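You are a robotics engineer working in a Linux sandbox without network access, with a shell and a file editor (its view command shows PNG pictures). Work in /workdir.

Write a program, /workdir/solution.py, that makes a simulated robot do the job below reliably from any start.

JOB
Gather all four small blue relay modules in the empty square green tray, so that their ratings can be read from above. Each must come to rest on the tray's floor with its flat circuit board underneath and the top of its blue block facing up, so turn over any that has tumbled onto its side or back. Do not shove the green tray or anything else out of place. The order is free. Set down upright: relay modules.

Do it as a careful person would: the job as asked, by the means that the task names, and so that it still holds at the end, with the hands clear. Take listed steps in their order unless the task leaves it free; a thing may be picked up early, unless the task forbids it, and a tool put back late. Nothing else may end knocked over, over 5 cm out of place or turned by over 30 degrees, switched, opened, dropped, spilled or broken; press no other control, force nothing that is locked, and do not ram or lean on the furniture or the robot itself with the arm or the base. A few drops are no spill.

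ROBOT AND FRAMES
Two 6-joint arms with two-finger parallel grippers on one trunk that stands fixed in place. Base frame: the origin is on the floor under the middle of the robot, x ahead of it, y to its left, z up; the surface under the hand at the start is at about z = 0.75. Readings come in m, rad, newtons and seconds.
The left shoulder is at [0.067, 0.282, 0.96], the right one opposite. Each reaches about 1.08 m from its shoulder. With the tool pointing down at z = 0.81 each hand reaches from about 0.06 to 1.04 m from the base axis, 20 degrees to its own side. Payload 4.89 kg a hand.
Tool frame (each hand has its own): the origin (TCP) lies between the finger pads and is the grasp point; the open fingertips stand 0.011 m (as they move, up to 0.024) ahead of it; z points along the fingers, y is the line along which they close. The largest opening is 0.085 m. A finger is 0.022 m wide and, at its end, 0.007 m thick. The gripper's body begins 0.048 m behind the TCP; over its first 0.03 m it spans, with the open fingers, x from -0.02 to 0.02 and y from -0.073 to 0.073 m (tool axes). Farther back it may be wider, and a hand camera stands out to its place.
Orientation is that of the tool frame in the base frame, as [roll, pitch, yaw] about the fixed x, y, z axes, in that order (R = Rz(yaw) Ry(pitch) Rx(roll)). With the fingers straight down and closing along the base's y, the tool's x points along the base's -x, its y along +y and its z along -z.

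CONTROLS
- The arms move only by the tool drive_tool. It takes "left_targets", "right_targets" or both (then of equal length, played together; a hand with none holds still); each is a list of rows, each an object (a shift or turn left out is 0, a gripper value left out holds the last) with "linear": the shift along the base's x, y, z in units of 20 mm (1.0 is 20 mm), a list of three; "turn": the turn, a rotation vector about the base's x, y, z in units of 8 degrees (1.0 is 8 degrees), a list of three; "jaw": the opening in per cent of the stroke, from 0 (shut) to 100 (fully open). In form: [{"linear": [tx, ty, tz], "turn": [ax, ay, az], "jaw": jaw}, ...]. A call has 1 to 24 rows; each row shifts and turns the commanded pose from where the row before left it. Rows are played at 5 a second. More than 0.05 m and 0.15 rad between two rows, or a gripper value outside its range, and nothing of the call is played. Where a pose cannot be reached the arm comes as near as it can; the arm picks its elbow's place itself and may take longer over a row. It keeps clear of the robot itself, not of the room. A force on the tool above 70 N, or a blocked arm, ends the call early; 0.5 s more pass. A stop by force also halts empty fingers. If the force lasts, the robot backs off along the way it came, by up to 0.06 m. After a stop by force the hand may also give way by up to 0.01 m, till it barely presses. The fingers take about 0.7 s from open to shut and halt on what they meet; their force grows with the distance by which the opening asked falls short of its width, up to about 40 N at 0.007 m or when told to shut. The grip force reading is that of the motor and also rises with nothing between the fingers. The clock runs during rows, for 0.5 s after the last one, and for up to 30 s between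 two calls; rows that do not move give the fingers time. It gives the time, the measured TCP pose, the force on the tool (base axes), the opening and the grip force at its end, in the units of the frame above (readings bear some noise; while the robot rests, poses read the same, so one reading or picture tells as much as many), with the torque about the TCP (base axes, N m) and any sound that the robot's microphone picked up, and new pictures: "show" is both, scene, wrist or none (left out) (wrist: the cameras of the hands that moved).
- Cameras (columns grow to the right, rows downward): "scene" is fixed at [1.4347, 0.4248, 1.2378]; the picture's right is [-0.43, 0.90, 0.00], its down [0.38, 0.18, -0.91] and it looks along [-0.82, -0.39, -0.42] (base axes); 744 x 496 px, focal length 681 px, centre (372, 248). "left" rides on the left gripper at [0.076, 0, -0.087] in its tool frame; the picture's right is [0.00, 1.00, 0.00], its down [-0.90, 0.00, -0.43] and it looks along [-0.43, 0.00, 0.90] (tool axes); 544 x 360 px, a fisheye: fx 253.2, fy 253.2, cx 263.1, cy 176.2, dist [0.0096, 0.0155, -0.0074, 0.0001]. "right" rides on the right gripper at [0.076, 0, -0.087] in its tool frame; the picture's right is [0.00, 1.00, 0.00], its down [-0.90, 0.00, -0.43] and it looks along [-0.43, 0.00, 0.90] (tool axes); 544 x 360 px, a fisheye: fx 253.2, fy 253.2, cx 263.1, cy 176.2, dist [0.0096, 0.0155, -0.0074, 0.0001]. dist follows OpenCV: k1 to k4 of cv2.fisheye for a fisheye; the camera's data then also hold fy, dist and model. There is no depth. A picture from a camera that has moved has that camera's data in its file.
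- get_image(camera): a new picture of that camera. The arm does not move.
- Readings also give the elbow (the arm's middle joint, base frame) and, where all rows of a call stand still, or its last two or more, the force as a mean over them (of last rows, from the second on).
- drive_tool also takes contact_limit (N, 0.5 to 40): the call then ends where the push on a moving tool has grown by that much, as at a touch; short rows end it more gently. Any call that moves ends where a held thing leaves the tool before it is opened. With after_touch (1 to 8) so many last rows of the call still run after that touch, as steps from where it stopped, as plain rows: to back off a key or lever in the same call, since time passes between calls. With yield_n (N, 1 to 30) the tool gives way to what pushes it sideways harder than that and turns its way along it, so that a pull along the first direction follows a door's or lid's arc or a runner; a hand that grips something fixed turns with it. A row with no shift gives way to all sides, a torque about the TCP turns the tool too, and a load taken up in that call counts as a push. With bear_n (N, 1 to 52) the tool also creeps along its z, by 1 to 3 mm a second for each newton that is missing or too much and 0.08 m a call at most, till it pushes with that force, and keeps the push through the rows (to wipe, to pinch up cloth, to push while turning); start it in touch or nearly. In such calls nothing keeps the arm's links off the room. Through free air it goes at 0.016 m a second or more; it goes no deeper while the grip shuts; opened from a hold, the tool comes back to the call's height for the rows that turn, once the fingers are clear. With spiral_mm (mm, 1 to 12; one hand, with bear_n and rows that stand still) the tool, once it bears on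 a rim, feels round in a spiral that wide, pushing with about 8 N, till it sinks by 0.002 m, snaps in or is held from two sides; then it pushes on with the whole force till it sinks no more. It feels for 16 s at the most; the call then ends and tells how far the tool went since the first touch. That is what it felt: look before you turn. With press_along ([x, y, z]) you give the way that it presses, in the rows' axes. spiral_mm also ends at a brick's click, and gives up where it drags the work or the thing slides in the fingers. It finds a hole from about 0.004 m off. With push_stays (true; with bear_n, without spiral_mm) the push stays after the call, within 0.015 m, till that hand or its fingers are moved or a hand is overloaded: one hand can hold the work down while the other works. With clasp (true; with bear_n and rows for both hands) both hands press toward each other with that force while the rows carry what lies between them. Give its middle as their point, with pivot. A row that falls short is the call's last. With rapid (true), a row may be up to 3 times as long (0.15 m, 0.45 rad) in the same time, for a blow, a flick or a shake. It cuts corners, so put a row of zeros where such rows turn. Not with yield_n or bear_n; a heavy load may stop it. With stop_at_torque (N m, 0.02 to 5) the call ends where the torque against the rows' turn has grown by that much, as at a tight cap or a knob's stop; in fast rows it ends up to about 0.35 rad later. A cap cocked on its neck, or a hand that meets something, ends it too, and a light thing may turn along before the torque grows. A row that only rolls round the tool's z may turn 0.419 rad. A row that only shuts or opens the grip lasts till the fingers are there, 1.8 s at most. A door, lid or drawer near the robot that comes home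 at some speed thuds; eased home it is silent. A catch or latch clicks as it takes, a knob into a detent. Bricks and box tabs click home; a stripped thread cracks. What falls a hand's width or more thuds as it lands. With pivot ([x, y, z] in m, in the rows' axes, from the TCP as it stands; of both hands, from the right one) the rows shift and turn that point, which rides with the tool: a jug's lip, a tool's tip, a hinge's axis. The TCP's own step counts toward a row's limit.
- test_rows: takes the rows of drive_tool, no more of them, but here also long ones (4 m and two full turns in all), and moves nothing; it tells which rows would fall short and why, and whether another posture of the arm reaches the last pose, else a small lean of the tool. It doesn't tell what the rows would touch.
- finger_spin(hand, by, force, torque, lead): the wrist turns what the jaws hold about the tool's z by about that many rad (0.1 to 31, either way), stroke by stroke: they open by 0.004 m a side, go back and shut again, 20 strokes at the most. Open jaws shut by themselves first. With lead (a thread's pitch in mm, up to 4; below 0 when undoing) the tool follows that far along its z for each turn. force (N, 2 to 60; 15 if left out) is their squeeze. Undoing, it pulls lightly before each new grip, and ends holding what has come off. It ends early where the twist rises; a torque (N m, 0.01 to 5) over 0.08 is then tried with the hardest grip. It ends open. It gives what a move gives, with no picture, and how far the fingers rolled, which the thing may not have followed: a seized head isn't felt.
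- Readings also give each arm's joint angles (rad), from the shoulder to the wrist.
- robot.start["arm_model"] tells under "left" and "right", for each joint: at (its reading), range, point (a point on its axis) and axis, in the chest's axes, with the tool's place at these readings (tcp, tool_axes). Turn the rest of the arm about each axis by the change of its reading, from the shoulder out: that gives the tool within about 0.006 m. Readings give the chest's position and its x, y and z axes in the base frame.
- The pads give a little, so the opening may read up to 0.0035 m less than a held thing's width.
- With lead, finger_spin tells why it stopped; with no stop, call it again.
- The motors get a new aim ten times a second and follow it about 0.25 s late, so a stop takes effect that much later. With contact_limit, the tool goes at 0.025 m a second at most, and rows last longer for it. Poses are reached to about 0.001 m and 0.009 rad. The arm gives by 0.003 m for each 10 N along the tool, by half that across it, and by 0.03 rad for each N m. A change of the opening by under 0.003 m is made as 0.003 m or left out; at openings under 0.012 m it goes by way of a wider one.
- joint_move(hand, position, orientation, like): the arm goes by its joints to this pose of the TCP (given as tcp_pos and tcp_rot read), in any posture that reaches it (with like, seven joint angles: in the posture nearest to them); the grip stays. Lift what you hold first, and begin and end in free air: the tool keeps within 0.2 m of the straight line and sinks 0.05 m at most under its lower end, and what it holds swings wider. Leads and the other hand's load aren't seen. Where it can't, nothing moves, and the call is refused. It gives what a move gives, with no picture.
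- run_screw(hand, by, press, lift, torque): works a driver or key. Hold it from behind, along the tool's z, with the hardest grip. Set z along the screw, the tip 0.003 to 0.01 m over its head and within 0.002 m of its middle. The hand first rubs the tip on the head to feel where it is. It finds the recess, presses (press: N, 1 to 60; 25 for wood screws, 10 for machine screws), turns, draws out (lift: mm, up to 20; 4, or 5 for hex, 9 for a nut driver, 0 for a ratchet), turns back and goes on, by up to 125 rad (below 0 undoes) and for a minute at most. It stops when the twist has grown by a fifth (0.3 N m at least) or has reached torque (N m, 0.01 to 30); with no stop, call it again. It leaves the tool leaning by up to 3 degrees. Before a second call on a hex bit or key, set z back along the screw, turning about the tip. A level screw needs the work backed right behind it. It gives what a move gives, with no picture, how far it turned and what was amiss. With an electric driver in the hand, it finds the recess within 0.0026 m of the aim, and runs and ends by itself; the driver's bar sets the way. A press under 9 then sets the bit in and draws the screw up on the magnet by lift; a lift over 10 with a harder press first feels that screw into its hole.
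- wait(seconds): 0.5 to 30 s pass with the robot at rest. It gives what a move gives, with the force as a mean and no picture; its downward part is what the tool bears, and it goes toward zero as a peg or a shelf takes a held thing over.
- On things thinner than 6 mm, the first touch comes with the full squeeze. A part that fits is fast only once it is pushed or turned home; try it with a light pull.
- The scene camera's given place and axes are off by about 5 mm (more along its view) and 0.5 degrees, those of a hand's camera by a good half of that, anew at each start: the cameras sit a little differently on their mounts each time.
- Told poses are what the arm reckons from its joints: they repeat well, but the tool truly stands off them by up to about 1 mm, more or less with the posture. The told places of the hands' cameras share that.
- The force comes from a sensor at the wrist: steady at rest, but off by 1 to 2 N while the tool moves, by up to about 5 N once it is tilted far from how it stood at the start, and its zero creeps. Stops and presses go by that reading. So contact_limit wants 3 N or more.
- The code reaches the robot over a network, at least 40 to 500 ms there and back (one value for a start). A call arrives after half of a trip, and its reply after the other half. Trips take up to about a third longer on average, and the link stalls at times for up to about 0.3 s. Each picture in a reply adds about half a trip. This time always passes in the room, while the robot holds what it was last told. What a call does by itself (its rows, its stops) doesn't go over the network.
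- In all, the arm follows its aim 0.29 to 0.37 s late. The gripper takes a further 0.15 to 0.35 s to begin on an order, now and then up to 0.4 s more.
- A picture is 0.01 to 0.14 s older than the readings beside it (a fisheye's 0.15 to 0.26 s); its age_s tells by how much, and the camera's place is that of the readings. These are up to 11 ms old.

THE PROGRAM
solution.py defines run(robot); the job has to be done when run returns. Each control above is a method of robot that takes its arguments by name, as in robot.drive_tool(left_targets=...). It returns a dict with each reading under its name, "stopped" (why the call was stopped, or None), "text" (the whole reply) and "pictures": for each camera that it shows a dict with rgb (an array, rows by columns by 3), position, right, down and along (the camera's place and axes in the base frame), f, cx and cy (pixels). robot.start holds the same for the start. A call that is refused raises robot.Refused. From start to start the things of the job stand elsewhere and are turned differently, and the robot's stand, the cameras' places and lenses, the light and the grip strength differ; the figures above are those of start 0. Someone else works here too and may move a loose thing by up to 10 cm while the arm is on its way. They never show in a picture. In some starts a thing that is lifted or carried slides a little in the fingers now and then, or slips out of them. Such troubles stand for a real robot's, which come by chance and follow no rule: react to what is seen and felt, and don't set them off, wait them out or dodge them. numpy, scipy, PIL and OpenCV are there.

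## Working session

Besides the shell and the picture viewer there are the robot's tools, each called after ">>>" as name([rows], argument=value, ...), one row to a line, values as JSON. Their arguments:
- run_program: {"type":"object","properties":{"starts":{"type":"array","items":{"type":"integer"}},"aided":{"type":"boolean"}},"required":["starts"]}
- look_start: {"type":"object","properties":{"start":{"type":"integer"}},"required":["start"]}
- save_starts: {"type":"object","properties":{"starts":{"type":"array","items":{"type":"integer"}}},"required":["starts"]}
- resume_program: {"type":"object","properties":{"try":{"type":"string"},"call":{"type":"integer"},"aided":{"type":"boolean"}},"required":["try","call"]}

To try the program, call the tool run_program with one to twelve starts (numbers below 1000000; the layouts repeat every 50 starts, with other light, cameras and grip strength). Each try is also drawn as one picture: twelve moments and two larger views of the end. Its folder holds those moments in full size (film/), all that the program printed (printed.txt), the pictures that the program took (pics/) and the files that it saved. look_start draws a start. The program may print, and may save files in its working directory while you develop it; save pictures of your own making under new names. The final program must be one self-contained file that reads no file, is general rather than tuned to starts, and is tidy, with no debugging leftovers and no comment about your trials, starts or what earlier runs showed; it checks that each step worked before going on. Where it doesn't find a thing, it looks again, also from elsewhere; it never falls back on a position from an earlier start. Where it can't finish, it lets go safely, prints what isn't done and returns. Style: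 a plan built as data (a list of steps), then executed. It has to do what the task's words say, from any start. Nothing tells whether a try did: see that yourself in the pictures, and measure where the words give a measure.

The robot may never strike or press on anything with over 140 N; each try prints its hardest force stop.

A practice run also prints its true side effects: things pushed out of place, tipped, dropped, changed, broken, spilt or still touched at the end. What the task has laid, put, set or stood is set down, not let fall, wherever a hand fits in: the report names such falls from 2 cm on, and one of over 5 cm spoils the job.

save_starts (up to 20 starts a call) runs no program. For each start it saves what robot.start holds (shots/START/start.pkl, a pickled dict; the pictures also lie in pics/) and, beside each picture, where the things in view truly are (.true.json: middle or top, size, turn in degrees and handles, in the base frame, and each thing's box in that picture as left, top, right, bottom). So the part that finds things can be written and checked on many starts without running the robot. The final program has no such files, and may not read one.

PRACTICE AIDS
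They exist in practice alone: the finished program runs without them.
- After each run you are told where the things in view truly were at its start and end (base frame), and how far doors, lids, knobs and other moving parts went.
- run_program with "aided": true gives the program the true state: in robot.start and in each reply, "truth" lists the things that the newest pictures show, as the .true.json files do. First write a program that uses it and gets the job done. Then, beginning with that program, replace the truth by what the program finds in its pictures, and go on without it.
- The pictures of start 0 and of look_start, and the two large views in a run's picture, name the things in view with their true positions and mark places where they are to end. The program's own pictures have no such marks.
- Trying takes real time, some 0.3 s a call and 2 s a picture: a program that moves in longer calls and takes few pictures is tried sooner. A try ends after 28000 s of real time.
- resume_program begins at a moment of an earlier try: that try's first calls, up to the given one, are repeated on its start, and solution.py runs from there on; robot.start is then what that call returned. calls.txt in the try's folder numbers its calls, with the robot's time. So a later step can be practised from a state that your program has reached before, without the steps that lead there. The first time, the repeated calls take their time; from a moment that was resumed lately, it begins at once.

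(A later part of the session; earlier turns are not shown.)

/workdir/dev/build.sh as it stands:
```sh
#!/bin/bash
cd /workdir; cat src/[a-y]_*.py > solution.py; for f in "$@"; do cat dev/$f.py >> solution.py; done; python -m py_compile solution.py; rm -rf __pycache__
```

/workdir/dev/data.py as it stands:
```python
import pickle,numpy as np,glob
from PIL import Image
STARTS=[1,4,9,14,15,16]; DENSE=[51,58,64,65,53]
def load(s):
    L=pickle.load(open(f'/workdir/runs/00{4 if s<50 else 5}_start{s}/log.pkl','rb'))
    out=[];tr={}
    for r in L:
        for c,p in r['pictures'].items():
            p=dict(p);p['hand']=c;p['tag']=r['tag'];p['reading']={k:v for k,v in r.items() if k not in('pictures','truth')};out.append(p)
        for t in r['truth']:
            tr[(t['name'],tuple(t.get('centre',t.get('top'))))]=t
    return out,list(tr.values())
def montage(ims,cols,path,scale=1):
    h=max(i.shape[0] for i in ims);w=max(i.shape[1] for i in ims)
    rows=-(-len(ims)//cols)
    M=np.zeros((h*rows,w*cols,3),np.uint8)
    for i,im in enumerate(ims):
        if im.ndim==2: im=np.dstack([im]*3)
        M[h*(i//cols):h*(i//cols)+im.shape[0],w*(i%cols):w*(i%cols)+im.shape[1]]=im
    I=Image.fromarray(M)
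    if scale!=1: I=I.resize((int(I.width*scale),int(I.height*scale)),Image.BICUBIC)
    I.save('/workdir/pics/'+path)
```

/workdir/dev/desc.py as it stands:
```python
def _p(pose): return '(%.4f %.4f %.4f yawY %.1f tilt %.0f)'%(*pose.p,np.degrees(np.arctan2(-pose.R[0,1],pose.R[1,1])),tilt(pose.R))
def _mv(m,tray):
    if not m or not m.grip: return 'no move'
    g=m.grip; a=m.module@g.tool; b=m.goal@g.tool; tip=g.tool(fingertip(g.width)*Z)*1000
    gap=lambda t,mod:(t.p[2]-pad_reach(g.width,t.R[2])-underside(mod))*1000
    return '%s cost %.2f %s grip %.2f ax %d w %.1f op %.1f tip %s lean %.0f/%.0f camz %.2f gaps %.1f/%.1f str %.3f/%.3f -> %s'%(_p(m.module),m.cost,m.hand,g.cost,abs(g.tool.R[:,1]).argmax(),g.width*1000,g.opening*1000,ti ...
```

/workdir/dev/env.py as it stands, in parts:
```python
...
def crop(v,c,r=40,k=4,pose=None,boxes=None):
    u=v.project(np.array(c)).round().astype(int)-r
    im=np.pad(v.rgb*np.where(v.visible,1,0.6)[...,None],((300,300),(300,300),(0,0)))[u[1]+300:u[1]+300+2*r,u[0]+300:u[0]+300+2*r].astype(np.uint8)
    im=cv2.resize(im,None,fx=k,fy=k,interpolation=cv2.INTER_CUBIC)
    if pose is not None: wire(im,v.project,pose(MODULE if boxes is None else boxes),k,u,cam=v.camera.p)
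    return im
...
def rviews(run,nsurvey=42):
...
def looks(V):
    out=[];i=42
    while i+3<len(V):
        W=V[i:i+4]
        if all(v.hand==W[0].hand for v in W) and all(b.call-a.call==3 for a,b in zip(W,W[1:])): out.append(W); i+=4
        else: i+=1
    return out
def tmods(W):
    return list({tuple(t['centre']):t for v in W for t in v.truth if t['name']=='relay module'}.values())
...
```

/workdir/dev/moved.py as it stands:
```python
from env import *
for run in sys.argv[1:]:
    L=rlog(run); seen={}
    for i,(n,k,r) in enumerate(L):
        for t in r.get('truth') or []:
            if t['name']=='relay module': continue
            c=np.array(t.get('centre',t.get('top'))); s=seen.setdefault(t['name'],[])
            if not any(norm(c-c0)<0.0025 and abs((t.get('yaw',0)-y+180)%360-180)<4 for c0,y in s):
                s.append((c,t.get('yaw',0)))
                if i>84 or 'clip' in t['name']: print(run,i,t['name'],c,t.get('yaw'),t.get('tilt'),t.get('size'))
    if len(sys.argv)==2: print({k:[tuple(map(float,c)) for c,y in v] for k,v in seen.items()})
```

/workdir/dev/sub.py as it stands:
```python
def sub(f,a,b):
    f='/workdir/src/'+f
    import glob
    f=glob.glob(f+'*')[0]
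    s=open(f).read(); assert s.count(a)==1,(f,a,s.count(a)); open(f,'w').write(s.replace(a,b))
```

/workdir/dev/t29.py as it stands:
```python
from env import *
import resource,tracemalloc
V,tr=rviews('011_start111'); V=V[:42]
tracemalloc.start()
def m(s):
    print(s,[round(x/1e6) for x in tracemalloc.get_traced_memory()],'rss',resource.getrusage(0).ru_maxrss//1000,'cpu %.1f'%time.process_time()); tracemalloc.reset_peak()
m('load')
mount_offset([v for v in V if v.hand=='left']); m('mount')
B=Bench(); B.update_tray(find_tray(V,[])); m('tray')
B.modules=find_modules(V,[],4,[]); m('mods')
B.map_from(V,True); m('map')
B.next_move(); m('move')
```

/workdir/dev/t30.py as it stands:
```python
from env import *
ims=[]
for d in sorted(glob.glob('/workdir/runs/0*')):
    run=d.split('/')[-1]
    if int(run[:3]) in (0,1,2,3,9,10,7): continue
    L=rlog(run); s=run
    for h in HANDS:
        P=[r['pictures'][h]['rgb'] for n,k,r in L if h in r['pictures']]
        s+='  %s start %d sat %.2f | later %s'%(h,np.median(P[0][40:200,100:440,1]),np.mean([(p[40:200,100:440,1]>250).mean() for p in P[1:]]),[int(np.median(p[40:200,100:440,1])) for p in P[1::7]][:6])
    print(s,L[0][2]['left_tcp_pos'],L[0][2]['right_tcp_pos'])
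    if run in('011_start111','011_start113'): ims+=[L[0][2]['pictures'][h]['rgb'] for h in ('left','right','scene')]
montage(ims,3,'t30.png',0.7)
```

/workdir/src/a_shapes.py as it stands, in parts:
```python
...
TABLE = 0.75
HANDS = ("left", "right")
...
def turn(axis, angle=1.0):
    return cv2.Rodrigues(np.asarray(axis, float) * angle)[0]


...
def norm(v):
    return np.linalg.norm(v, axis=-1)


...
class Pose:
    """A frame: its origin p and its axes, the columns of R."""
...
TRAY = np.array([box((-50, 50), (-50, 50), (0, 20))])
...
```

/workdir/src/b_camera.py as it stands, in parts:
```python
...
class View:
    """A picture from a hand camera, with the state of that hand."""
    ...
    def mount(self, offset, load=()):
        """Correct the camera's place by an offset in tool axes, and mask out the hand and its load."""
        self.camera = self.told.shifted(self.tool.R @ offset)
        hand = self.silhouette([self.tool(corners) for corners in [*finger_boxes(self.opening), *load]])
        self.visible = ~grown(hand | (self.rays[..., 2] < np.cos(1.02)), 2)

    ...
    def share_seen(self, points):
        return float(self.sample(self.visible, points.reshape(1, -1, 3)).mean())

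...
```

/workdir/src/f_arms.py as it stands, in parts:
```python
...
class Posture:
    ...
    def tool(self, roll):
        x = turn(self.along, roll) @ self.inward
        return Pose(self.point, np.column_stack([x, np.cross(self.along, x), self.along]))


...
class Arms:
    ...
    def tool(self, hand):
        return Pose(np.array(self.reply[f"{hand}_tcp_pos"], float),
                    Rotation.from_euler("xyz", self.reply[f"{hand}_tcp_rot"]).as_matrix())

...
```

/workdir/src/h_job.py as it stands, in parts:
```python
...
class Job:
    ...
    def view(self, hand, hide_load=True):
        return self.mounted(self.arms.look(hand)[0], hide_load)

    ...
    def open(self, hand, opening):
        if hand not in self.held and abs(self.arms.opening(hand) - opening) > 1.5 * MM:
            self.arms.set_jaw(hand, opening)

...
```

```bash
cd /workdir/dev; sed -i 's/(0,1,2,3,9,10,7)/(0,1,2,3,4,5,9,10,7)/' t30.py; cat >> t30.py <<'EOF'
for s in range(20):
    r=pickle.load(open(f'/workdir/shots/{s}/start.pkl','rb'))
    print(s,[(int(np.median(r['pictures'][h]['rgb'][40:200,100:440,1])),int(r['pictures'][h]['rgb'][...,1].mean()),round((r['pictures'][h]['rgb'][40:200,100:440,1]>250).mean(),2).item()) for h in HANDS],r['right_tcp_pos'])
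EOF
OMP_NUM_THREADS=1 python t30.py
```

```text
006_start110  left start 182 sat 0.00 | later [166, 172, 162]  right start 94 sat 0.00 | later [137, 115, 89] [0.614, 0.3516, 1.0314] [0.4049, -0.5978, 1.0179]
006_start15  left start 172 sat 0.00 | later [141, 181, 143]  right start 116 sat 0.00 | later [163, 138, 114] [0.5277, 0.1884, 1.0588] [0.3901, -0.617, 0.991]
006_start51  left start 225 sat 0.00 | later [192, 233, 193]  right start 204 sat 0.03 | later [214, 153, 182] [0.5655, 0.2085, 0.999] [0.6384, -0.2802, 1.0643]
006_start59  left start 214 sat 0.01 | later [179, 222, 153]  right start 157 sat 0.00 | later [204, 143, 125] [0.5714, 0.1886, 1.037] [0.5508, -0.3503, 1.0692]
006_start64  left start 243 sat 0.08 | later [200, 235, 209]  right start 174 sat 0.01 | later [221, 155, 135] [0.5174, 0.2147, 1.0561] [0.6701, -0.3285, 1.0437]
006_start66  left start 215 sat 0.00 | later [183, 208, 158]  right start 160 sat 0.00 | later [183, 125, 126] [0.5823, 0.3228, 1.0852] [0.5366, -0.1617, 1.0797]
008_start0  left start 211 sat 0.00 | later [179, 218, 181, 197, 179, 172]  right start 153 sat 0.01 | later [215, 159, 137, 216, 192, 171] [0.6376, 0.3164, 1.0247] [0.6801, -0.2541, 1.0513]
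008_start15  left start 172 sat 0.00 | later [140, 171, 159, 171, 157, 143]  right start 116 sat 0.00 | later [169, 133, 130, 137, 188, 181] [0.5277, 0.1884, 1.0588] [0.3901, -0.617, 0.991]
008_start51  left start 225 sat 0.01 | later [181, 214, 184, 233, 216, 189]  right start 204 sat 0.05 | later [240, 148, 178, 173, 236, 192] [0.5655, 0.2085, 0.999] [0.6384, -0.2802, 1.0643]
008_start59  left start 214 sat 0.00 | later [174, 222, 148, 209, 218]  right start 157 sat 0.00 | later [179, 136, 140, 181, 185, 177] [0.5714, 0.1886, 1.037] [0.5508, -0.3503, 1.0692]
008_start64  left start 243 sat 0.12 | later [206, 241, 215, 236, 210, 240]  right start 174 sat 0.03 | later [225, 162, 127, 171, 214, 201] [0.5174, 0.2147, 1.0561] [0.6701, -0.3285, 1.0437]
008_start66  left start 215 sat 0.00 | later [172, 193, 159, 197, 200, 174]  right start 160 sat 0.00 | later [176, 131, 126, 131, 185] [0.5823, 0.3228, 1.0852] [0.5366, -0.1617, 1.0797]
011_start103  left start 198 sat 0.01 | later [179, 215, 179, 207, 197, 231]  right start 210 sat 0.05 | later [223, 162, 155, 176, 220] [0.6139, 0.2601, 1.0474] [0.5313, -0.1789, 1.0704]
011_start111  left start 114 sat 0.00 | later [104, 179, 109, 193, 164, 164]  right start 253 sat 0.63 | later [254, 254, 253, 252, 252, 254] [0.5893, 0.2543, 1.0651] [0.3857, -0.6149, 0.9939]
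011_start113  left start 162 sat 0.00 | later [157, 197, 159, 172, 171, 186]  right start 130 sat 0.00 | later [185, 163, 142, 155, 201] [0.6362, 0.3061, 1.0315] [0.405, -0.5942, 1.0104]
0 [(211, 155, 0.0), (153, 129, 0.0)] [0.6801, -0.2541, 1.0513]
1 [(196, 158, 0.0), (179, 143, 0.0)] [0.6615, -0.2512, 1.0851]
2 [(175, 127, 0.0), (165, 124, 0.0)] [0.5425, -0.1406, 1.01]
3 [(182, 140, 0.0), (183, 144, 0.0)] [0.5931, -0.2032, 1.0577]
4 [(226, 163, 0.01), (143, 117, 0.0)] [0.6934, -0.3471, 1.0134]
5 [(217, 176, 0.12), (145, 122, 0.0)] [0.6583, -0.2168, 0.9951]
6 [(232, 177, 0.1), (185, 149, 0.0)] [0.6346, -0.269, 1.0863]
7 [(177, 140, 0.0), (165, 128, 0.0)] [0.5467, -0.2745, 1.0493]
8 [(178, 130, 0.0), (180, 143, 0.04)] [0.647, -0.2374, 0.9964]
9 [(220, 165, 0.01), (146, 137, 0.0)] [0.686, -0.3802, 1.0525]
10 [(187, 145, 0.0), (173, 128, 0.0)] [0.5666, -0.2749, 0.9892]
11 [(185, 139, 0.0), (152, 116, 0.0)] [0.6122, -0.2221, 1.0316]
12 [(210, 164, 0.0), (201, 152, 0.04)] [0.5458, -0.2726, 1.0223]
13 [(211, 167, 0.01), (174, 134, 0.0)] [0.5339, -0.1706, 1.0827]
14 [(183, 148, 0.0), (114, 103, 0.0)] [0.385, -0.6232, 1.0394]
15 [(172, 130, 0.0), (116, 106, 0.0)] [0.3901, -0.617, 0.991]
16 [(205, 154, 0.0), (140, 122, 0.0)] [0.4057, -0.5961, 0.9925]
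17 [(168, 141, 0.0), (204, 149, 0.0)] [0.5481, -0.256, 1.0486]
18 [(216, 166, 0.0), (162, 130, 0.0)] [0.6258, -0.2311, 1.0542]
19 [(189, 152, 0.0), (202, 146, 0.0)] [0.5708, -0.2005, 1.0648]
```

View /workdir/pics/t30.png

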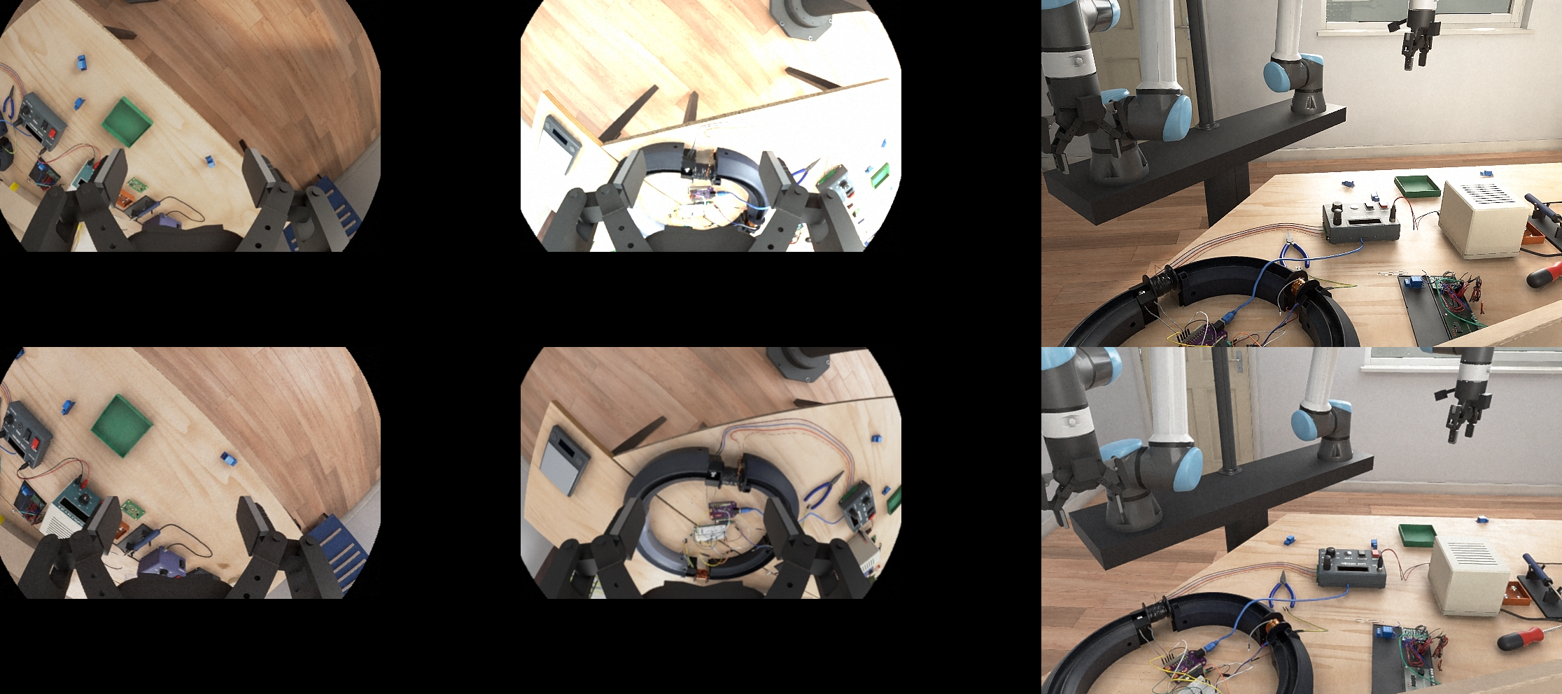

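>>> save_starts(starts=[111,150,151,152,153,154,155,156,157,158,159,160,161,162,163,164,165,166,167,168])

```text
shots/111: start.pkl, pics/000_scene.true.json, pics/000_right.true.json, pics/000_left.true.json
shots/150: start.pkl, pics/000_scene.true.json, pics/000_right.true.json, pics/000_left.true.json
shots/151: start.pkl, pics/000_scene.true.json, pics/000_right.true.json, pics/000_left.true.json
shots/152: start.pkl, pics/000_scene.true.json, pics/000_right.true.json, pics/000_left.true.json
shots/153: start.pkl, pics/000_scene.true.json, pics/000_right.true.json, pics/000_left.true.json
shots/154: start.pkl, pics/000_scene.true.json, pics/000_right.true.json, pics/000_left.true.json
shots/155: start.pkl, pics/000_scene.true.json, pics/000_right.true.json, pics/000_left.true.json
shots/156: start.pkl, pics/000_scene.true.json, pics/000_right.true.json, pics/000_left.true.json
shots/157: start.pkl, pics/000_scene.true.json, pics/000_right.true.json, pics/000_left.true.json
shots/158: start.pkl, pics/000_scene.true.json, pics/000_right.true.json, pics/000_left.true.json
shots/159: start.pkl, pics/000_scene.true.json, pics/000_right.true.json, pics/000_left.true.json
shots/160: start.pkl, pics/000_scene.true.json, pics/000_right.true.json, pics/000_left.true.json
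shots/161: start.pkl, pics/000_scene.true.json, pics/000_right.true.json, pics/000_left.true.json
shots/162: start.pkl, pics/000_scene.true.json, pics/000_right.true.json, pics/000_left.true.json
shots/163: start.pkl, pics/000_scene.true.json, pics/000_right.true.json, pics/000_left.true.json
shots/164: start.pkl, pics/000_scene.true.json, pics/000_right.true.json, pics/000_left.true.json
shots/165: start.pkl, pics/000_scene.true.json, pics/000_right.true.json, pics/000_left.true.json
shots/166: start.pkl, pics/000_scene.true.json, pics/000_right.true.json, pics/000_left.true.json
shots/167: start.pkl, pics/000_scene.true.json, pics/000_right.true.json, pics/000_left.true.json
shots/168: start.pkl, pics/000_scene.true.json, pics/000_right.true.json, pics/000_left.true.json
```

```bash
cd /workdir/dev; cat > t31.py <<'EOF'
from env import *
for s in map(int,sys.argv[1:]):
    r=pickle.load(open(f'/workdir/shots/{s}/start.pkl','rb'))
    print(s,[(int(r['pictures'][h]['rgb'][...,1].mean()),round((r['pictures'][h]['rgb'][40:200,100:440,1]>250).mean(),2).item()) for h in HANDS],end='; ')
EOF
OMP_NUM_THREADS=1 python t31.py 111 $(seq 150 168)
```

```text
111 [(114, 0.0), (201, 0.64)]; 150 [(153, 0.0), (126, 0.0)]; 151 [(153, 0.0), (149, 0.0)]; 152 [(151, 0.0), (124, 0.0)]; 153 [(150, 0.0), (142, 0.0)]; 154 [(168, 0.04), (129, 0.0)]; 155 [(156, 0.0), (135, 0.01)]; 156 [(159, 0.0), (137, 0.0)]; 157 [(145, 0.0), (139, 0.0)]; 158 [(155, 0.0), (148, 0.02)]; 159 [(177, 0.24), (144, 0.0)]; 160 [(120, 0.0), (88, 0.0)]; 161 [(173, 0.3), (117, 0.0)]; 162 [(156, 0.01), (123, 0.0)]; 163 [(141, 0.0), (129, 0.0)]; 164 [(172, 0.0), (143, 0.0)]; 165 [(150, 0.0), (164, 0.16)]; 166 [(179, 0.41), (122, 0.0)]; 167 [(151, 0.0), (130, 0.0)]; 168 [(167, 0.02), (125, 0.0)]; 
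```

```bash
cd /workdir/dev; cat > e.py <<'EOF'
from sub import sub
sub('b_','self.rgb = np.asarray(picture["rgb"], np.float32)','self.rgb = np.asarray(picture["rgb"], np.uint8)')
sub('b_','cv2.GaussianBlur(image, (0, 0), sigma)','cv2.GaussianBlur(np.asarray(image, np.float32), (0, 0), sigma)')
sub('c_','rgb = view.rgb[window]\n','rgb = view.rgb[window].astype(np.float32)\n')
sub('c_','np.percentile([v.rgb for v in views], 85, axis=0).astype(np.float32)','np.sort([v.rgb for v in views], axis=0)[int(0.85 * len(views))]')
sub('d_','        self.places = grid[..., :2]\n','')
sub('d_','& self.valid & ~outshone\n','& self.valid & ~outshone\n        self.places = grid[self.edges, :2]\n')
sub('d_','''        places = self.places[self.edges]
        points = np.c_[self.eye[:2] + (places - self''','''        points = np.c_[self.eye[:2] + (self.places - self''')
EOF
python e.py; sed -i 's/^tracemalloc.start()//; s/011_start111/008_start0/' t29.py; OMP_NUM_THREADS=1 python t29.py; rm -rf ../runs/009* ../runs/010*; ./build.sh desc trace pile rec
```

```text
load [0, 0] rss 190 cpu 1.4
mount [0, 0] rss 190 cpu 1.8
tray [0, 0] rss 190 cpu 2.6
mods [0, 0] rss 190 cpu 12.7
map [0, 0] rss 338 cpu 75.2
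move [0, 0] rss 338 cpu 85.6
```

>>> run_program(starts=[159,160,161,166,102], aided=true)

```text
start 159: the program ran to its end; ended at 544 s after 358 calls; force stops 0; side effects: relay tipped; relay tipped; picture: runs/013_start159/film.png
truly, at the start (base frame, m): relay module middle [0.877, -0.283, 0.762], turned -51.0 degrees; pin tray top [0.7, 0.106, 0.752], turned -135.0 degrees; relay module middle [0.649, -0.009, 0.758], turned 161.0 degrees; relay module middle [0.757, 0.002, 0.759], turned 95.0 degrees; relay module middle [0.493, -0.142, 0.759], turned 109.0 degrees; fuse carrier middle [0.673, -0.248, 0.813], turned -135.0 degrees; pulse dial middle [0.639, -0.201, 0.805], turned to -60.0 degrees (shut -120.0, open 120.0); pin tray middle [0.7, 0.106, 0.76], turned -135.0 degrees; fire button middle [0.663, -0.164, 0.797], slid to -0.0 (shut 0.0, open 0.002); usb cable middle [0.696, -0.389, 0.782]; pliers handle middle [0.642, -0.339, 0.755], turned to 0.0 degrees (shut 0.0, open 30.0); auto switch middle [0.688, -0.139, 0.8], turned to 8.0 degrees (shut 8.0, open -8.0); driver power plug middle [0.762, -0.162, 0.817], turned -135.0 degrees; long-nose pliers middle [0.61, -0.351, 0.755], turned 139.0 degrees; coil driver middle [0.689, -0.18, 0.781], turned -135.0 degrees; two-pin connector middle [0.677, -0.381, 0.752], turned -136.0 degrees
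truly, at the end (base frame, m): pin tray top [0.7, 0.106, 0.752], turned -135.0 degrees; relay module middle [0.703, 0.058, 0.76], turned -71.0 degrees; relay module middle [0.69, 0.08, 0.76], turned -75.0 degrees; relay module middle [0.671, 0.104, 0.761], turned 135.0 degrees; taped coil middle [0.553, -0.625, 0.789], turned -98.0 degrees; sensor wire middle [0.496, -0.428, 0.754]; sensor wire middle [0.504, -0.428, 0.755]; coil lead middle [0.525, -0.415, 0.754]; coil lead middle [0.513, -0.408, 0.752]; charcoal track curve middle [0.631, -0.507, 0.783], turned -135.0 degrees; speckled track curve middle [0.589, -0.759, 0.787], turned -135.0 degrees; usb plug middle [0.669, -0.565, 0.759], turned 5.0 degrees; controller board middle [0.674, -0.619, 0.757], turned 5.0 degrees; long-nose pliers middle [0.61, -0.351, 0.755], turned 139.0 degrees; screw terminal adapter middle [0.709, -0.612, 0.756], turned -135.0 degrees; coil lead middle [0.751, -0.509, 0.818]
truly, parts that move: pulse dial turns from -120 (shut) to 120 (open) degrees: -60 at the start, -60 to -60 on the way, -60 at the end; fire button slides from 0 (shut) to 2 (open) mm: -0 at the start, -0 to -0 on the way, -0 at the end; pliers handle turns from 0 (shut) to 30 (open) degrees: 0 at the start, 0 to 0 on the way, 0 at the end; auto switch turns from 8 (shut) to -8 (open) degrees: 8 at the start, 8 to 8 on the way, 8 at the end; arm switch turns from 8 (shut) to -8 (open) degrees: 8 at the start, 8 to 8 on the way, 8 at the end; volts dial turns from -120 (shut) to 120 (open) degrees: 0 at the start, 0 to 0 on the way, 0 at the end; supply power switch turns from 8 (shut) to -8 (open) degrees: 8 at the start, 8 to 8 on the way, 8 at the end; front long box flap turns from 0 (shut) to 190 (open) degrees: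 229 at the start, 229 to 229 on the way, 229 at the end
centre_over_goal: test drop
centre_over_goal: test drop
carry: the module slipped out of the fingers
centre_over_goal: test drop
All four relay modules stand upright in the tray.

start 160: the program ran to its end; ended at 599 s after 316 calls; force stops 0; side effects: relay tipped; picture: runs/013_start160/film.png
truly, at the start (base frame, m): relay module middle [0.876, -0.212, 0.762], turned -51.0 degrees; pin tray top [0.7, 0.177, 0.752], turned -135.0 degrees; relay module middle [0.642, 0.046, 0.758], turned -139.0 degrees; relay module middle [0.984, 0.349, 0.759], turned 52.0 degrees; relay module middle [0.565, -0.059, 0.759], turned 57.0 degrees; steel ball middle [0.549, -0.579, 0.798], turned -135.0 degrees; taped coil middle [0.552, -0.555, 0.789], turned -98.0 degrees; speckled track curve middle [0.589, -0.689, 0.787], turned -135.0 degrees; pin tray middle [0.7, 0.177, 0.76], turned -135.0 degrees; jumper wire middle [0.692, -0.569, 0.796]; sensor wire middle [0.496, -0.358, 0.754]; charcoal track curve middle [0.631, -0.436, 0.783], turned -135.0 degrees; sensor wire middle [0.504, -0.358, 0.755]; jumper wire middle [0.704, -0.587, 0.799]; controller board middle [0.674, -0.548, 0.757], turned 5.0 degrees; jumper wire middle [0.707, -0.575, 0.791]
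truly, at the end (base frame, m): relay module middle [0.612, 0.236, 0.759], turned 163.0 degrees; pin tray top [0.7, 0.177, 0.752], turned -135.0 degrees; relay module middle [0.692, 0.222, 0.76], turned -46.0 degrees; relay module middle [0.703, 0.205, 0.761], turned 133.0 degrees; relay module middle [0.67, 0.174, 0.761], turned 135.0 degrees; coil lead middle [0.519, -0.531, 0.796]; steel ball middle [0.549, -0.579, 0.798], turned -135.0 degrees; taped coil middle [0.552, -0.555, 0.789], turned -98.0 degrees; speckled track curve middle [0.589, -0.689, 0.787], turned -135.0 degrees; sensor wire middle [0.496, -0.358, 0.754]; sensor wire middle [0.504, -0.358, 0.755]; charcoal track curve middle [0.631, -0.436, 0.783], turned -135.0 degrees; jumper wire middle [0.692, -0.569, 0.796]; coil lead middle [0.524, -0.345, 0.754]; coil lead middle [0.513, -0.337, 0.752]; jumper wire middle [0.704, -0.587, 0.799]
truly, parts that move: pulse dial turns from -120 (shut) to 120 (open) degrees: -60 at the start, -60 to -60 on the way, -60 at the end; fire button slides from 0 (shut) to 2 (open) mm: -0 at the start, -0 to -0 on the way, -0 at the end; auto switch turns from 8 (shut) to -8 (open) degrees: 8 at the start, 8 to 8 on the way, 8 at the end; arm switch turns from 8 (shut) to -8 (open) degrees: 8 at the start, 8 to 8 on the way, 8 at the end; pliers handle turns from 0 (shut) to 30 (open) degrees: 0 at the start, 0 to 0 on the way, 0 at the end; volts dial turns from -120 (shut) to 120 (open) degrees: 0 at the start, 0 to 0 on the way, 0 at the end; supply power switch turns from 8 (shut) to -8 (open) degrees: 8 at the start, 8 to 8 on the way, 8 at the end; front long box flap turns from 0 (shut) to 190 (open) degrees: 229 at the start, 229 to 229 on the way, 229 at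 the end
centre_over_goal: test drop
centre_over_goal: test drop
All four relay modules stand upright in the tray.

start 161: the program ran to its end; ended at 568 s after 331 calls; force stops 0; side effects: relay tipped; relay tipped; picture: runs/013_start161/film.png
truly, at the start (base frame, m): relay module middle [0.876, -0.283, 0.762], turned -51.0 degrees; pin tray top [0.7, 0.106, 0.752], turned -135.0 degrees; relay module middle [0.642, -0.025, 0.758], turned -139.0 degrees; relay module middle [0.824, 0.329, 0.759], turned -65.0 degrees; relay module middle [0.538, 0.004, 0.759], turned -86.0 degrees; coil lead middle [0.519, -0.602, 0.796]; steel ball middle [0.549, -0.649, 0.798], turned -135.0 degrees; taped coil middle [0.552, -0.625, 0.789], turned -98.0 degrees; sensor wire middle [0.617, -0.646, 0.792]; sensor wire middle [0.616, -0.659, 0.791]; sensor wire middle [0.496, -0.428, 0.754]; sensor wire middle [0.504, -0.428, 0.755]; speckled track curve middle [0.589, -0.759, 0.787], turned -135.0 degrees; charcoal track curve middle [0.631, -0.507, 0.783], turned -135.0 degrees; coil lead middle [0.524, -0.415, 0.754]; coil lead middle [0.513, -0.408, 0.752]
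truly, at the end (base frame, m): relay module middle [0.699, 0.089, 0.767], turned -158.0 degrees; pin tray top [0.7, 0.106, 0.752], turned -135.0 degrees; relay module middle [0.647, 0.018, 0.759], turned 93.0 degrees; relay module middle [0.692, 0.056, 0.763], turned 135.0 degrees; relay module middle [0.671, 0.107, 0.761], turned -46.0 degrees; coil lead middle [0.519, -0.602, 0.796]; taped coil middle [0.552, -0.625, 0.789], turned -98.0 degrees; sensor wire middle [0.496, -0.428, 0.754]; sensor wire middle [0.504, -0.428, 0.755]; coil lead middle [0.524, -0.415, 0.754]; coil lead middle [0.513, -0.408, 0.752]; charcoal track curve middle [0.631, -0.507, 0.783], turned -135.0 degrees; speckled track curve middle [0.589, -0.759, 0.787], turned -135.0 degrees; usb plug middle [0.669, -0.565, 0.759], turned 5.0 degrees; controller board middle [0.674, -0.619, 0.757], turned 5.0 degrees; long-nose pliers middle [0.61, -0.351, 0.755], turned 139.0 degrees
truly, parts that move: pulse dial turns from -120 (shut) to 120 (open) degrees: -60 at the start, -60 to -60 on the way, -60 at the end; fire button slides from 0 (shut) to 2 (open) mm: -0 at the start, -0 to -0 on the way, -0 at the end; auto switch turns from 8 (shut) to -8 (open) degrees: 8 at the start, 8 to 8 on the way, 8 at the end; arm switch turns from 8 (shut) to -8 (open) degrees: 8 at the start, 8 to 8 on the way, 8 at the end; pliers handle turns from 0 (shut) to 30 (open) degrees: 0 at the start, 0 to 0 on the way, 0 at the end; volts dial turns from -120 (shut) to 120 (open) degrees: 0 at the start, 0 to 0 on the way, 0 at the end; supply power switch turns from 8 (shut) to -8 (open) degrees: 8 at the start, 8 to 8 on the way, 8 at the end; front long box flap turns from 0 (shut) to 190 (open) degrees: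 229 at the start, 229 to 229 on the way, 229 at the end
centre_over_goal: test drop
centre_over_goal: test drop
carry: the hand met something on its way down
centre_over_goal: test drop
All four relay modules stand upright in the tray.

start 166: the program ran to its end; ended at 630 s after 429 calls; force stops 0; side effects: relay tipped; picture: runs/013_start166/film.png
truly, at the start (base frame, m): relay module middle [0.806, -0.212, 0.762], turned -51.0 degrees; pin tray top [0.629, 0.177, 0.752], turned -135.0 degrees; relay module middle [0.571, 0.046, 0.758], turned -139.0 degrees; relay module middle [0.626, 0.059, 0.759], turned 33.0 degrees; relay module middle [0.544, 0.214, 0.759], turned 112.0 degrees; fuse carrier middle [0.602, -0.177, 0.813], turned -135.0 degrees; usb cable middle [0.625, -0.319, 0.782]; pliers handle middle [0.572, -0.268, 0.755], turned to 0.0 degrees (shut 0.0, open 30.0); pulse dial middle [0.569, -0.13, 0.805], turned to -60.0 degrees (shut -120.0, open 120.0); sensor wire middle [0.694, -0.324, 0.773]; long-nose pliers middle [0.54, -0.28, 0.755], turned 139.0 degrees; two-pin connector middle [0.606, -0.31, 0.752], turned -136.0 degrees; sensor wire middle [0.697, -0.322, 0.773]; coil lead middle [0.68, -0.438, 0.818]; bright copper coil middle [0.686, -0.399, 0.789], turned -11.0 degrees; charcoal track curve middle [0.56, -0.436, 0.783], turned -135.0 degrees
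truly, at the end (base frame, m): relay module middle [0.656, 0.172, 0.761], turned -123.0 degrees; pin tray top [0.629, 0.177, 0.752], turned -135.0 degrees; relay module middle [0.633, 0.153, 0.761], turned 119.0 degrees; relay module middle [0.623, 0.204, 0.76], turned -147.0 degrees; relay module middle [0.6, 0.173, 0.761], turned 136.0 degrees; coil lead middle [0.448, -0.531, 0.796]; steel ball middle [0.478, -0.579, 0.798], turned -135.0 degrees; taped coil middle [0.482, -0.555, 0.789], turned -98.0 degrees; sensor wire middle [0.545, -0.588, 0.791]; sensor wire middle [0.546, -0.576, 0.792]; speckled track curve middle [0.518, -0.689, 0.787], turned -135.0 degrees; jumper wire middle [0.621, -0.569, 0.796]; jumper wire middle [0.633, -0.587, 0.799]; charcoal track curve middle [0.56, -0.436, 0.783], turned -135.0 degrees; jumper wire middle [0.636, -0.575, 0.791]; controller board middle [0.603, -0.548, 0.757], turned 5.0 degrees
truly, parts that move: pliers handle turns from 0 (shut) to 30 (open) degrees: 0 at the start, 0 to 0 on the way, 0 at the end; pulse dial turns from -120 (shut) to 120 (open) degrees: -60 at the start, -60 to -60 on the way, -60 at the end; fire button slides from 0 (shut) to 2 (open) mm: -0 at the start, -0 to -0 on the way, -0 at the end; auto switch turns from 8 (shut) to -8 (open) degrees: 8 at the start, 8 to 8 on the way, 8 at the end; arm switch turns from 8 (shut) to -8 (open) degrees: 8 at the start, 8 to 8 on the way, 8 at the end; volts dial turns from -120 (shut) to 120 (open) degrees: 0 at the start, 0 to 0 on the way, 0 at the end; supply power switch turns from 8 (shut) to -8 (open) degrees: 8 at the start, 8 to 8 on the way, 8 at the end; front long box flap turns from 0 (shut) to 190 (open) degrees: 229 at the start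, 229 to 229 on the way, 229 at the end
centre_over_goal: test drop
carry: the module slipped out of the fingers
centre_over_goal: test drop
carry: the module slipped out of the fingers
centre_over_goal: test drop
All four relay modules stand upright in the tray.

start 102: the program ran to its end; ended at 481 s after 325 calls; force stops 0; side effects: none; picture: runs/013_start102/film.png
truly, at the start (base frame, m): relay module middle [0.806, -0.212, 0.762], turned -51.0 degrees; pin tray top [0.629, 0.177, 0.752], turned -135.0 degrees; relay module middle [0.571, 0.046, 0.758], turned -139.0 degrees; relay module middle [0.663, 0.291, 0.759], turned -111.0 degrees; relay module middle [0.513, 0.033, 0.759], turned -101.0 degrees; fuse carrier middle [0.602, -0.177, 0.813], turned -135.0 degrees; pulse dial middle [0.569, -0.13, 0.805], turned to -60.0 degrees (shut -120.0, open 120.0); driver power plug middle [0.691, -0.091, 0.817], turned -135.0 degrees; fire button middle [0.593, -0.093, 0.797], slid to -0.0 (shut 0.0, open 0.002); auto switch middle [0.617, -0.068, 0.8], turned to 8.0 degrees (shut 8.0, open -8.0); pin tray middle [0.629, 0.177, 0.76], turned -135.0 degrees; arm switch middle [0.641, -0.044, 0.8], turned to 8.0 degrees (shut 8.0, open -8.0); coil driver middle [0.619, -0.11, 0.781], turned -135.0 degrees; usb cable middle [0.625, -0.319, 0.782]; pliers handle middle [0.572, -0.268, 0.755], turned to 0.0 degrees (shut 0.0, open 30.0); power lead middle [0.713, -0.022, 0.788]
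truly, at the end (base frame, m): relay module middle [0.665, 0.179, 0.761], turned -48.0 degrees; pin tray top [0.629, 0.177, 0.752], turned -135.0 degrees; relay module middle [0.667, 0.172, 0.78], turned 70.0 degrees; relay module middle [0.633, 0.203, 0.761], turned -45.0 degrees; relay module middle [0.601, 0.173, 0.761], turned -45.0 degrees; coil lead middle [0.448, -0.531, 0.796]; steel ball middle [0.478, -0.579, 0.798], turned -135.0 degrees; taped coil middle [0.482, -0.555, 0.789], turned -98.0 degrees; speckled track curve middle [0.518, -0.689, 0.787], turned -135.0 degrees; jumper wire middle [0.621, -0.569, 0.796]; jumper wire middle [0.633, -0.587, 0.799]; charcoal track curve middle [0.56, -0.436, 0.783], turned -135.0 degrees; jumper wire middle [0.636, -0.575, 0.791]; controller board middle [0.603, -0.548, 0.757], turned 5.0 degrees; usb plug middle [0.598, -0.494, 0.759], turned 5.0 degrees; sensor wire middle [0.425, -0.358, 0.754]
truly, parts that move: pulse dial turns from -120 (shut) to 120 (open) degrees: -60 at the start, -60 to -60 on the way, -60 at the end; fire button slides from 0 (shut) to 2 (open) mm: -0 at the start, -0 to -0 on the way, -0 at the end; auto switch turns from 8 (shut) to -8 (open) degrees: 8 at the start, 8 to 8 on the way, 8 at the end; arm switch turns from 8 (shut) to -8 (open) degrees: 8 at the start, 8 to 8 on the way, 8 at the end; pliers handle turns from 0 (shut) to 30 (open) degrees: 0 at the start, 0 to 0 on the way, 0 at the end; volts dial turns from -120 (shut) to 120 (open) degrees: 0 at the start, 0 to 0 on the way, 0 at the end; supply power switch turns from 8 (shut) to -8 (open) degrees: 8 at the start, 8 to 8 on the way, 8 at the end; front long box flap turns from 0 (shut) to 190 (open) degrees: 229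 at the start, 229 to 229 on the way, 229 at the end
centre_over_goal: test drop
centre_over_goal: test drop
All four relay modules stand upright in the tray.
```

```bash
cd /workdir/dev; OMP_NUM_THREADS=1 python moved.py 011_start103 011_start113 013_start159 013_start160 013_start161 013_start166 013_start102 2>&1 | grep -E "relay tray"; cat > mkset.py <<'EOF'
from env import *
import os
os.makedirs('set',exist_ok=True)
for d in sorted(glob.glob('/workdir/runs/0*')):
    run=d.split('/')[-1]
    if int(run[:3])<7 or os.path.exists(f'set/{run}_000.pkl') or not os.path.exists(d+'/log.pkl'): continue
    V,tr=rviews(run)
    if len(V)<42 or not V[0].truth: continue
    for W in [V[:42]]+looks(V):
        T=tmods(W); tray=[t for v in W for t in v.truth if t['name']=='pin tray' and 'centre' in t]
        o=[dict(rgb=v.rgb,lens=v.lens,hand=v.hand,tool=(v.tool.p,v.tool.R),opening=v.opening,told=(v.told.p,v.told.R),off=v.tool.R.T@(v.camera.p-v.told.p)) for v in W]
        pickle.dump((o,T,tray[0] if tray else None),open('set/%s_%03d.pkl'%(run,W[-1].call if len(W)==4 else 0),'wb'))
EOF
cat >> env.py <<'EOF'
def case(name):
    o,T,tray=pickle.load(open(f'/workdir/dev/set/{name}.pkl','rb')); W=[]
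    for d in o:
        l=d['lens']; p,R=d['told']
        v=View(dict(rgb=d['rgb'],f=l[0],fy=l[1],cx=l[2],cy=l[3],dist=l[4:],position=p,right=R[:,0],down=R[:,1],along=R[:,2]),d['hand'],Pose(*d['tool']),d['opening']); v.mount(d['off']); W.append(v)
    return W,T,tray and Pose(np.r_[tray['centre'][:2],TABLE],turn(Z,np.radians(tray['yaw'])))
def cases(survey=False): return [f.split('/')[-1][:-4] for f in sorted(glob.glob('/workdir/dev/set/*.pkl')) if f.endswith('_000.pkl')==survey]
def spot(W): return np.mean([v.tool.p for v in W],0)+0.02*W[0].tool.R[:,0]
__all__=[n for n in dir() if not n.startswith('__')]
EOF
OMP_NUM_THREADS=1 python mkset.py; cat > t32.py <<'EOF'
from env import *
ims=[];hard=[];seen=set()
for c in cases():
    W,T,tray=case(c)
    if not tray or norm((spot(W)-tray.p)[:2])>0.04: continue
    T=[t for t in T if norm((tray.p-t['centre'])[:2])<0.08]
    P=np.array([t['centre'] for t in T])
    if any(t['tilt']>5 for t in T) or any(norm(a-b)<0.031 for a,b in itertools.combinations(P,2)):
        hard.append(c); key=tuple(sorted((t['yaw']//5,t['tilt']) for t in T))
        if key in seen: continue
        seen.add(key); print(c,[(t['centre'][2],t['tilt']) for t in T])
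        ims.append(crop(max(W,key=lambda v:v.share_seen(tray(TRAY))),tray.p,72,2))
montage(ims,5,'t32.png'); print(len(hard)); open('hard.txt','w').write(' '.join(hard))
EOF
OMP_NUM_THREADS=1 python t32.py
```

```text
007_start15_551 [(0.868, 8), (0.761, 0), (0.761, 0), (0.868, 8), (0.868, 8), (0.867, 8)]
007_start51_222 [(0.761, 0), (0.761, 0)]
007_start51_646 [(0.865, 3), (0.761, 0), (0.761, 0), (0.864, 6), (0.863, 6), (0.863, 6)]
007_start51_679 [(0.862, 7), (0.761, 0), (0.761, 0), (0.861, 7), (0.861, 7), (0.861, 7)]
007_start51_703 [(0.861, 8), (0.761, 0), (0.761, 0), (0.86, 8), (0.86, 8), (0.859, 8)]
007_start51_794 [(0.761, 180), (0.761, 0), (0.761, 0)]
007_start64_219 [(0.861, 21), (0.761, 0), (0.861, 21), (0.862, 21)]
007_start64_254 [(0.862, 21), (0.761, 0), (0.862, 21)]
007_start64_290 [(0.862, 21), (0.761, 0), (0.861, 21), (0.862, 21)]
007_start64_314 [(0.862, 21), (0.761, 0), (0.862, 21)]
007_start64_360 [(0.862, 22), (0.761, 0), (0.862, 22), (0.862, 21), (0.861, 21)]
007_start64_411 [(0.861, 22), (0.761, 0), (0.862, 21), (0.861, 21)]
008_start66_162 [(0.761, 180), (0.759, 0)]
008_start66_221 [(0.761, 180), (0.761, 0)]
008_start66_274 [(0.761, 0), (0.761, 180), (0.761, 0)]
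011_start103_254 [(0.761, 0), (0.76, 94)]
011_start103_358 [(0.761, 0), (0.761, 0), (0.76, 94)]
011_start103_387 [(0.758, 94), (0.761, 0), (0.761, 0), (0.76, 94)]
011_start113_237 [(0.761, 0), (0.761, 0), (0.761, 0)]
011_start113_323 [(0.761, 0), (0.761, 0), (0.761, 0), (0.761, 0)]
013_start102_321 [(0.761, 0), (0.78, 20), (0.761, 0), (0.761, 0)]
013_start159_188 [(0.76, 94), (0.761, 0)]
013_start159_238 [(0.76, 94), (0.76, 94), (0.761, 0)]
013_start159_356 [(0.76, 94), (0.76, 94), (0.76, 94), (0.761, 0)]
013_start160_313 [(0.76, 94), (0.761, 0), (0.761, 0)]
013_start161_179 [(0.763, 172), (0.761, 0)]
013_start161_231 [(0.767, 115), (0.763, 172), (0.761, 0)]
013_start161_307 [(0.767, 115), (0.868, 0), (0.763, 172), (0.761, 0), (0.868, 0), (0.868, 0)]
013_start166_182 [(0.76, 94), (0.761, 0)]
013_start166_273 [(0.761, 0), (0.76, 94), (0.761, 0)]
013_start166_427 [(0.761, 0), (0.761, 180), (0.76, 94), (0.761, 0)]
48
```

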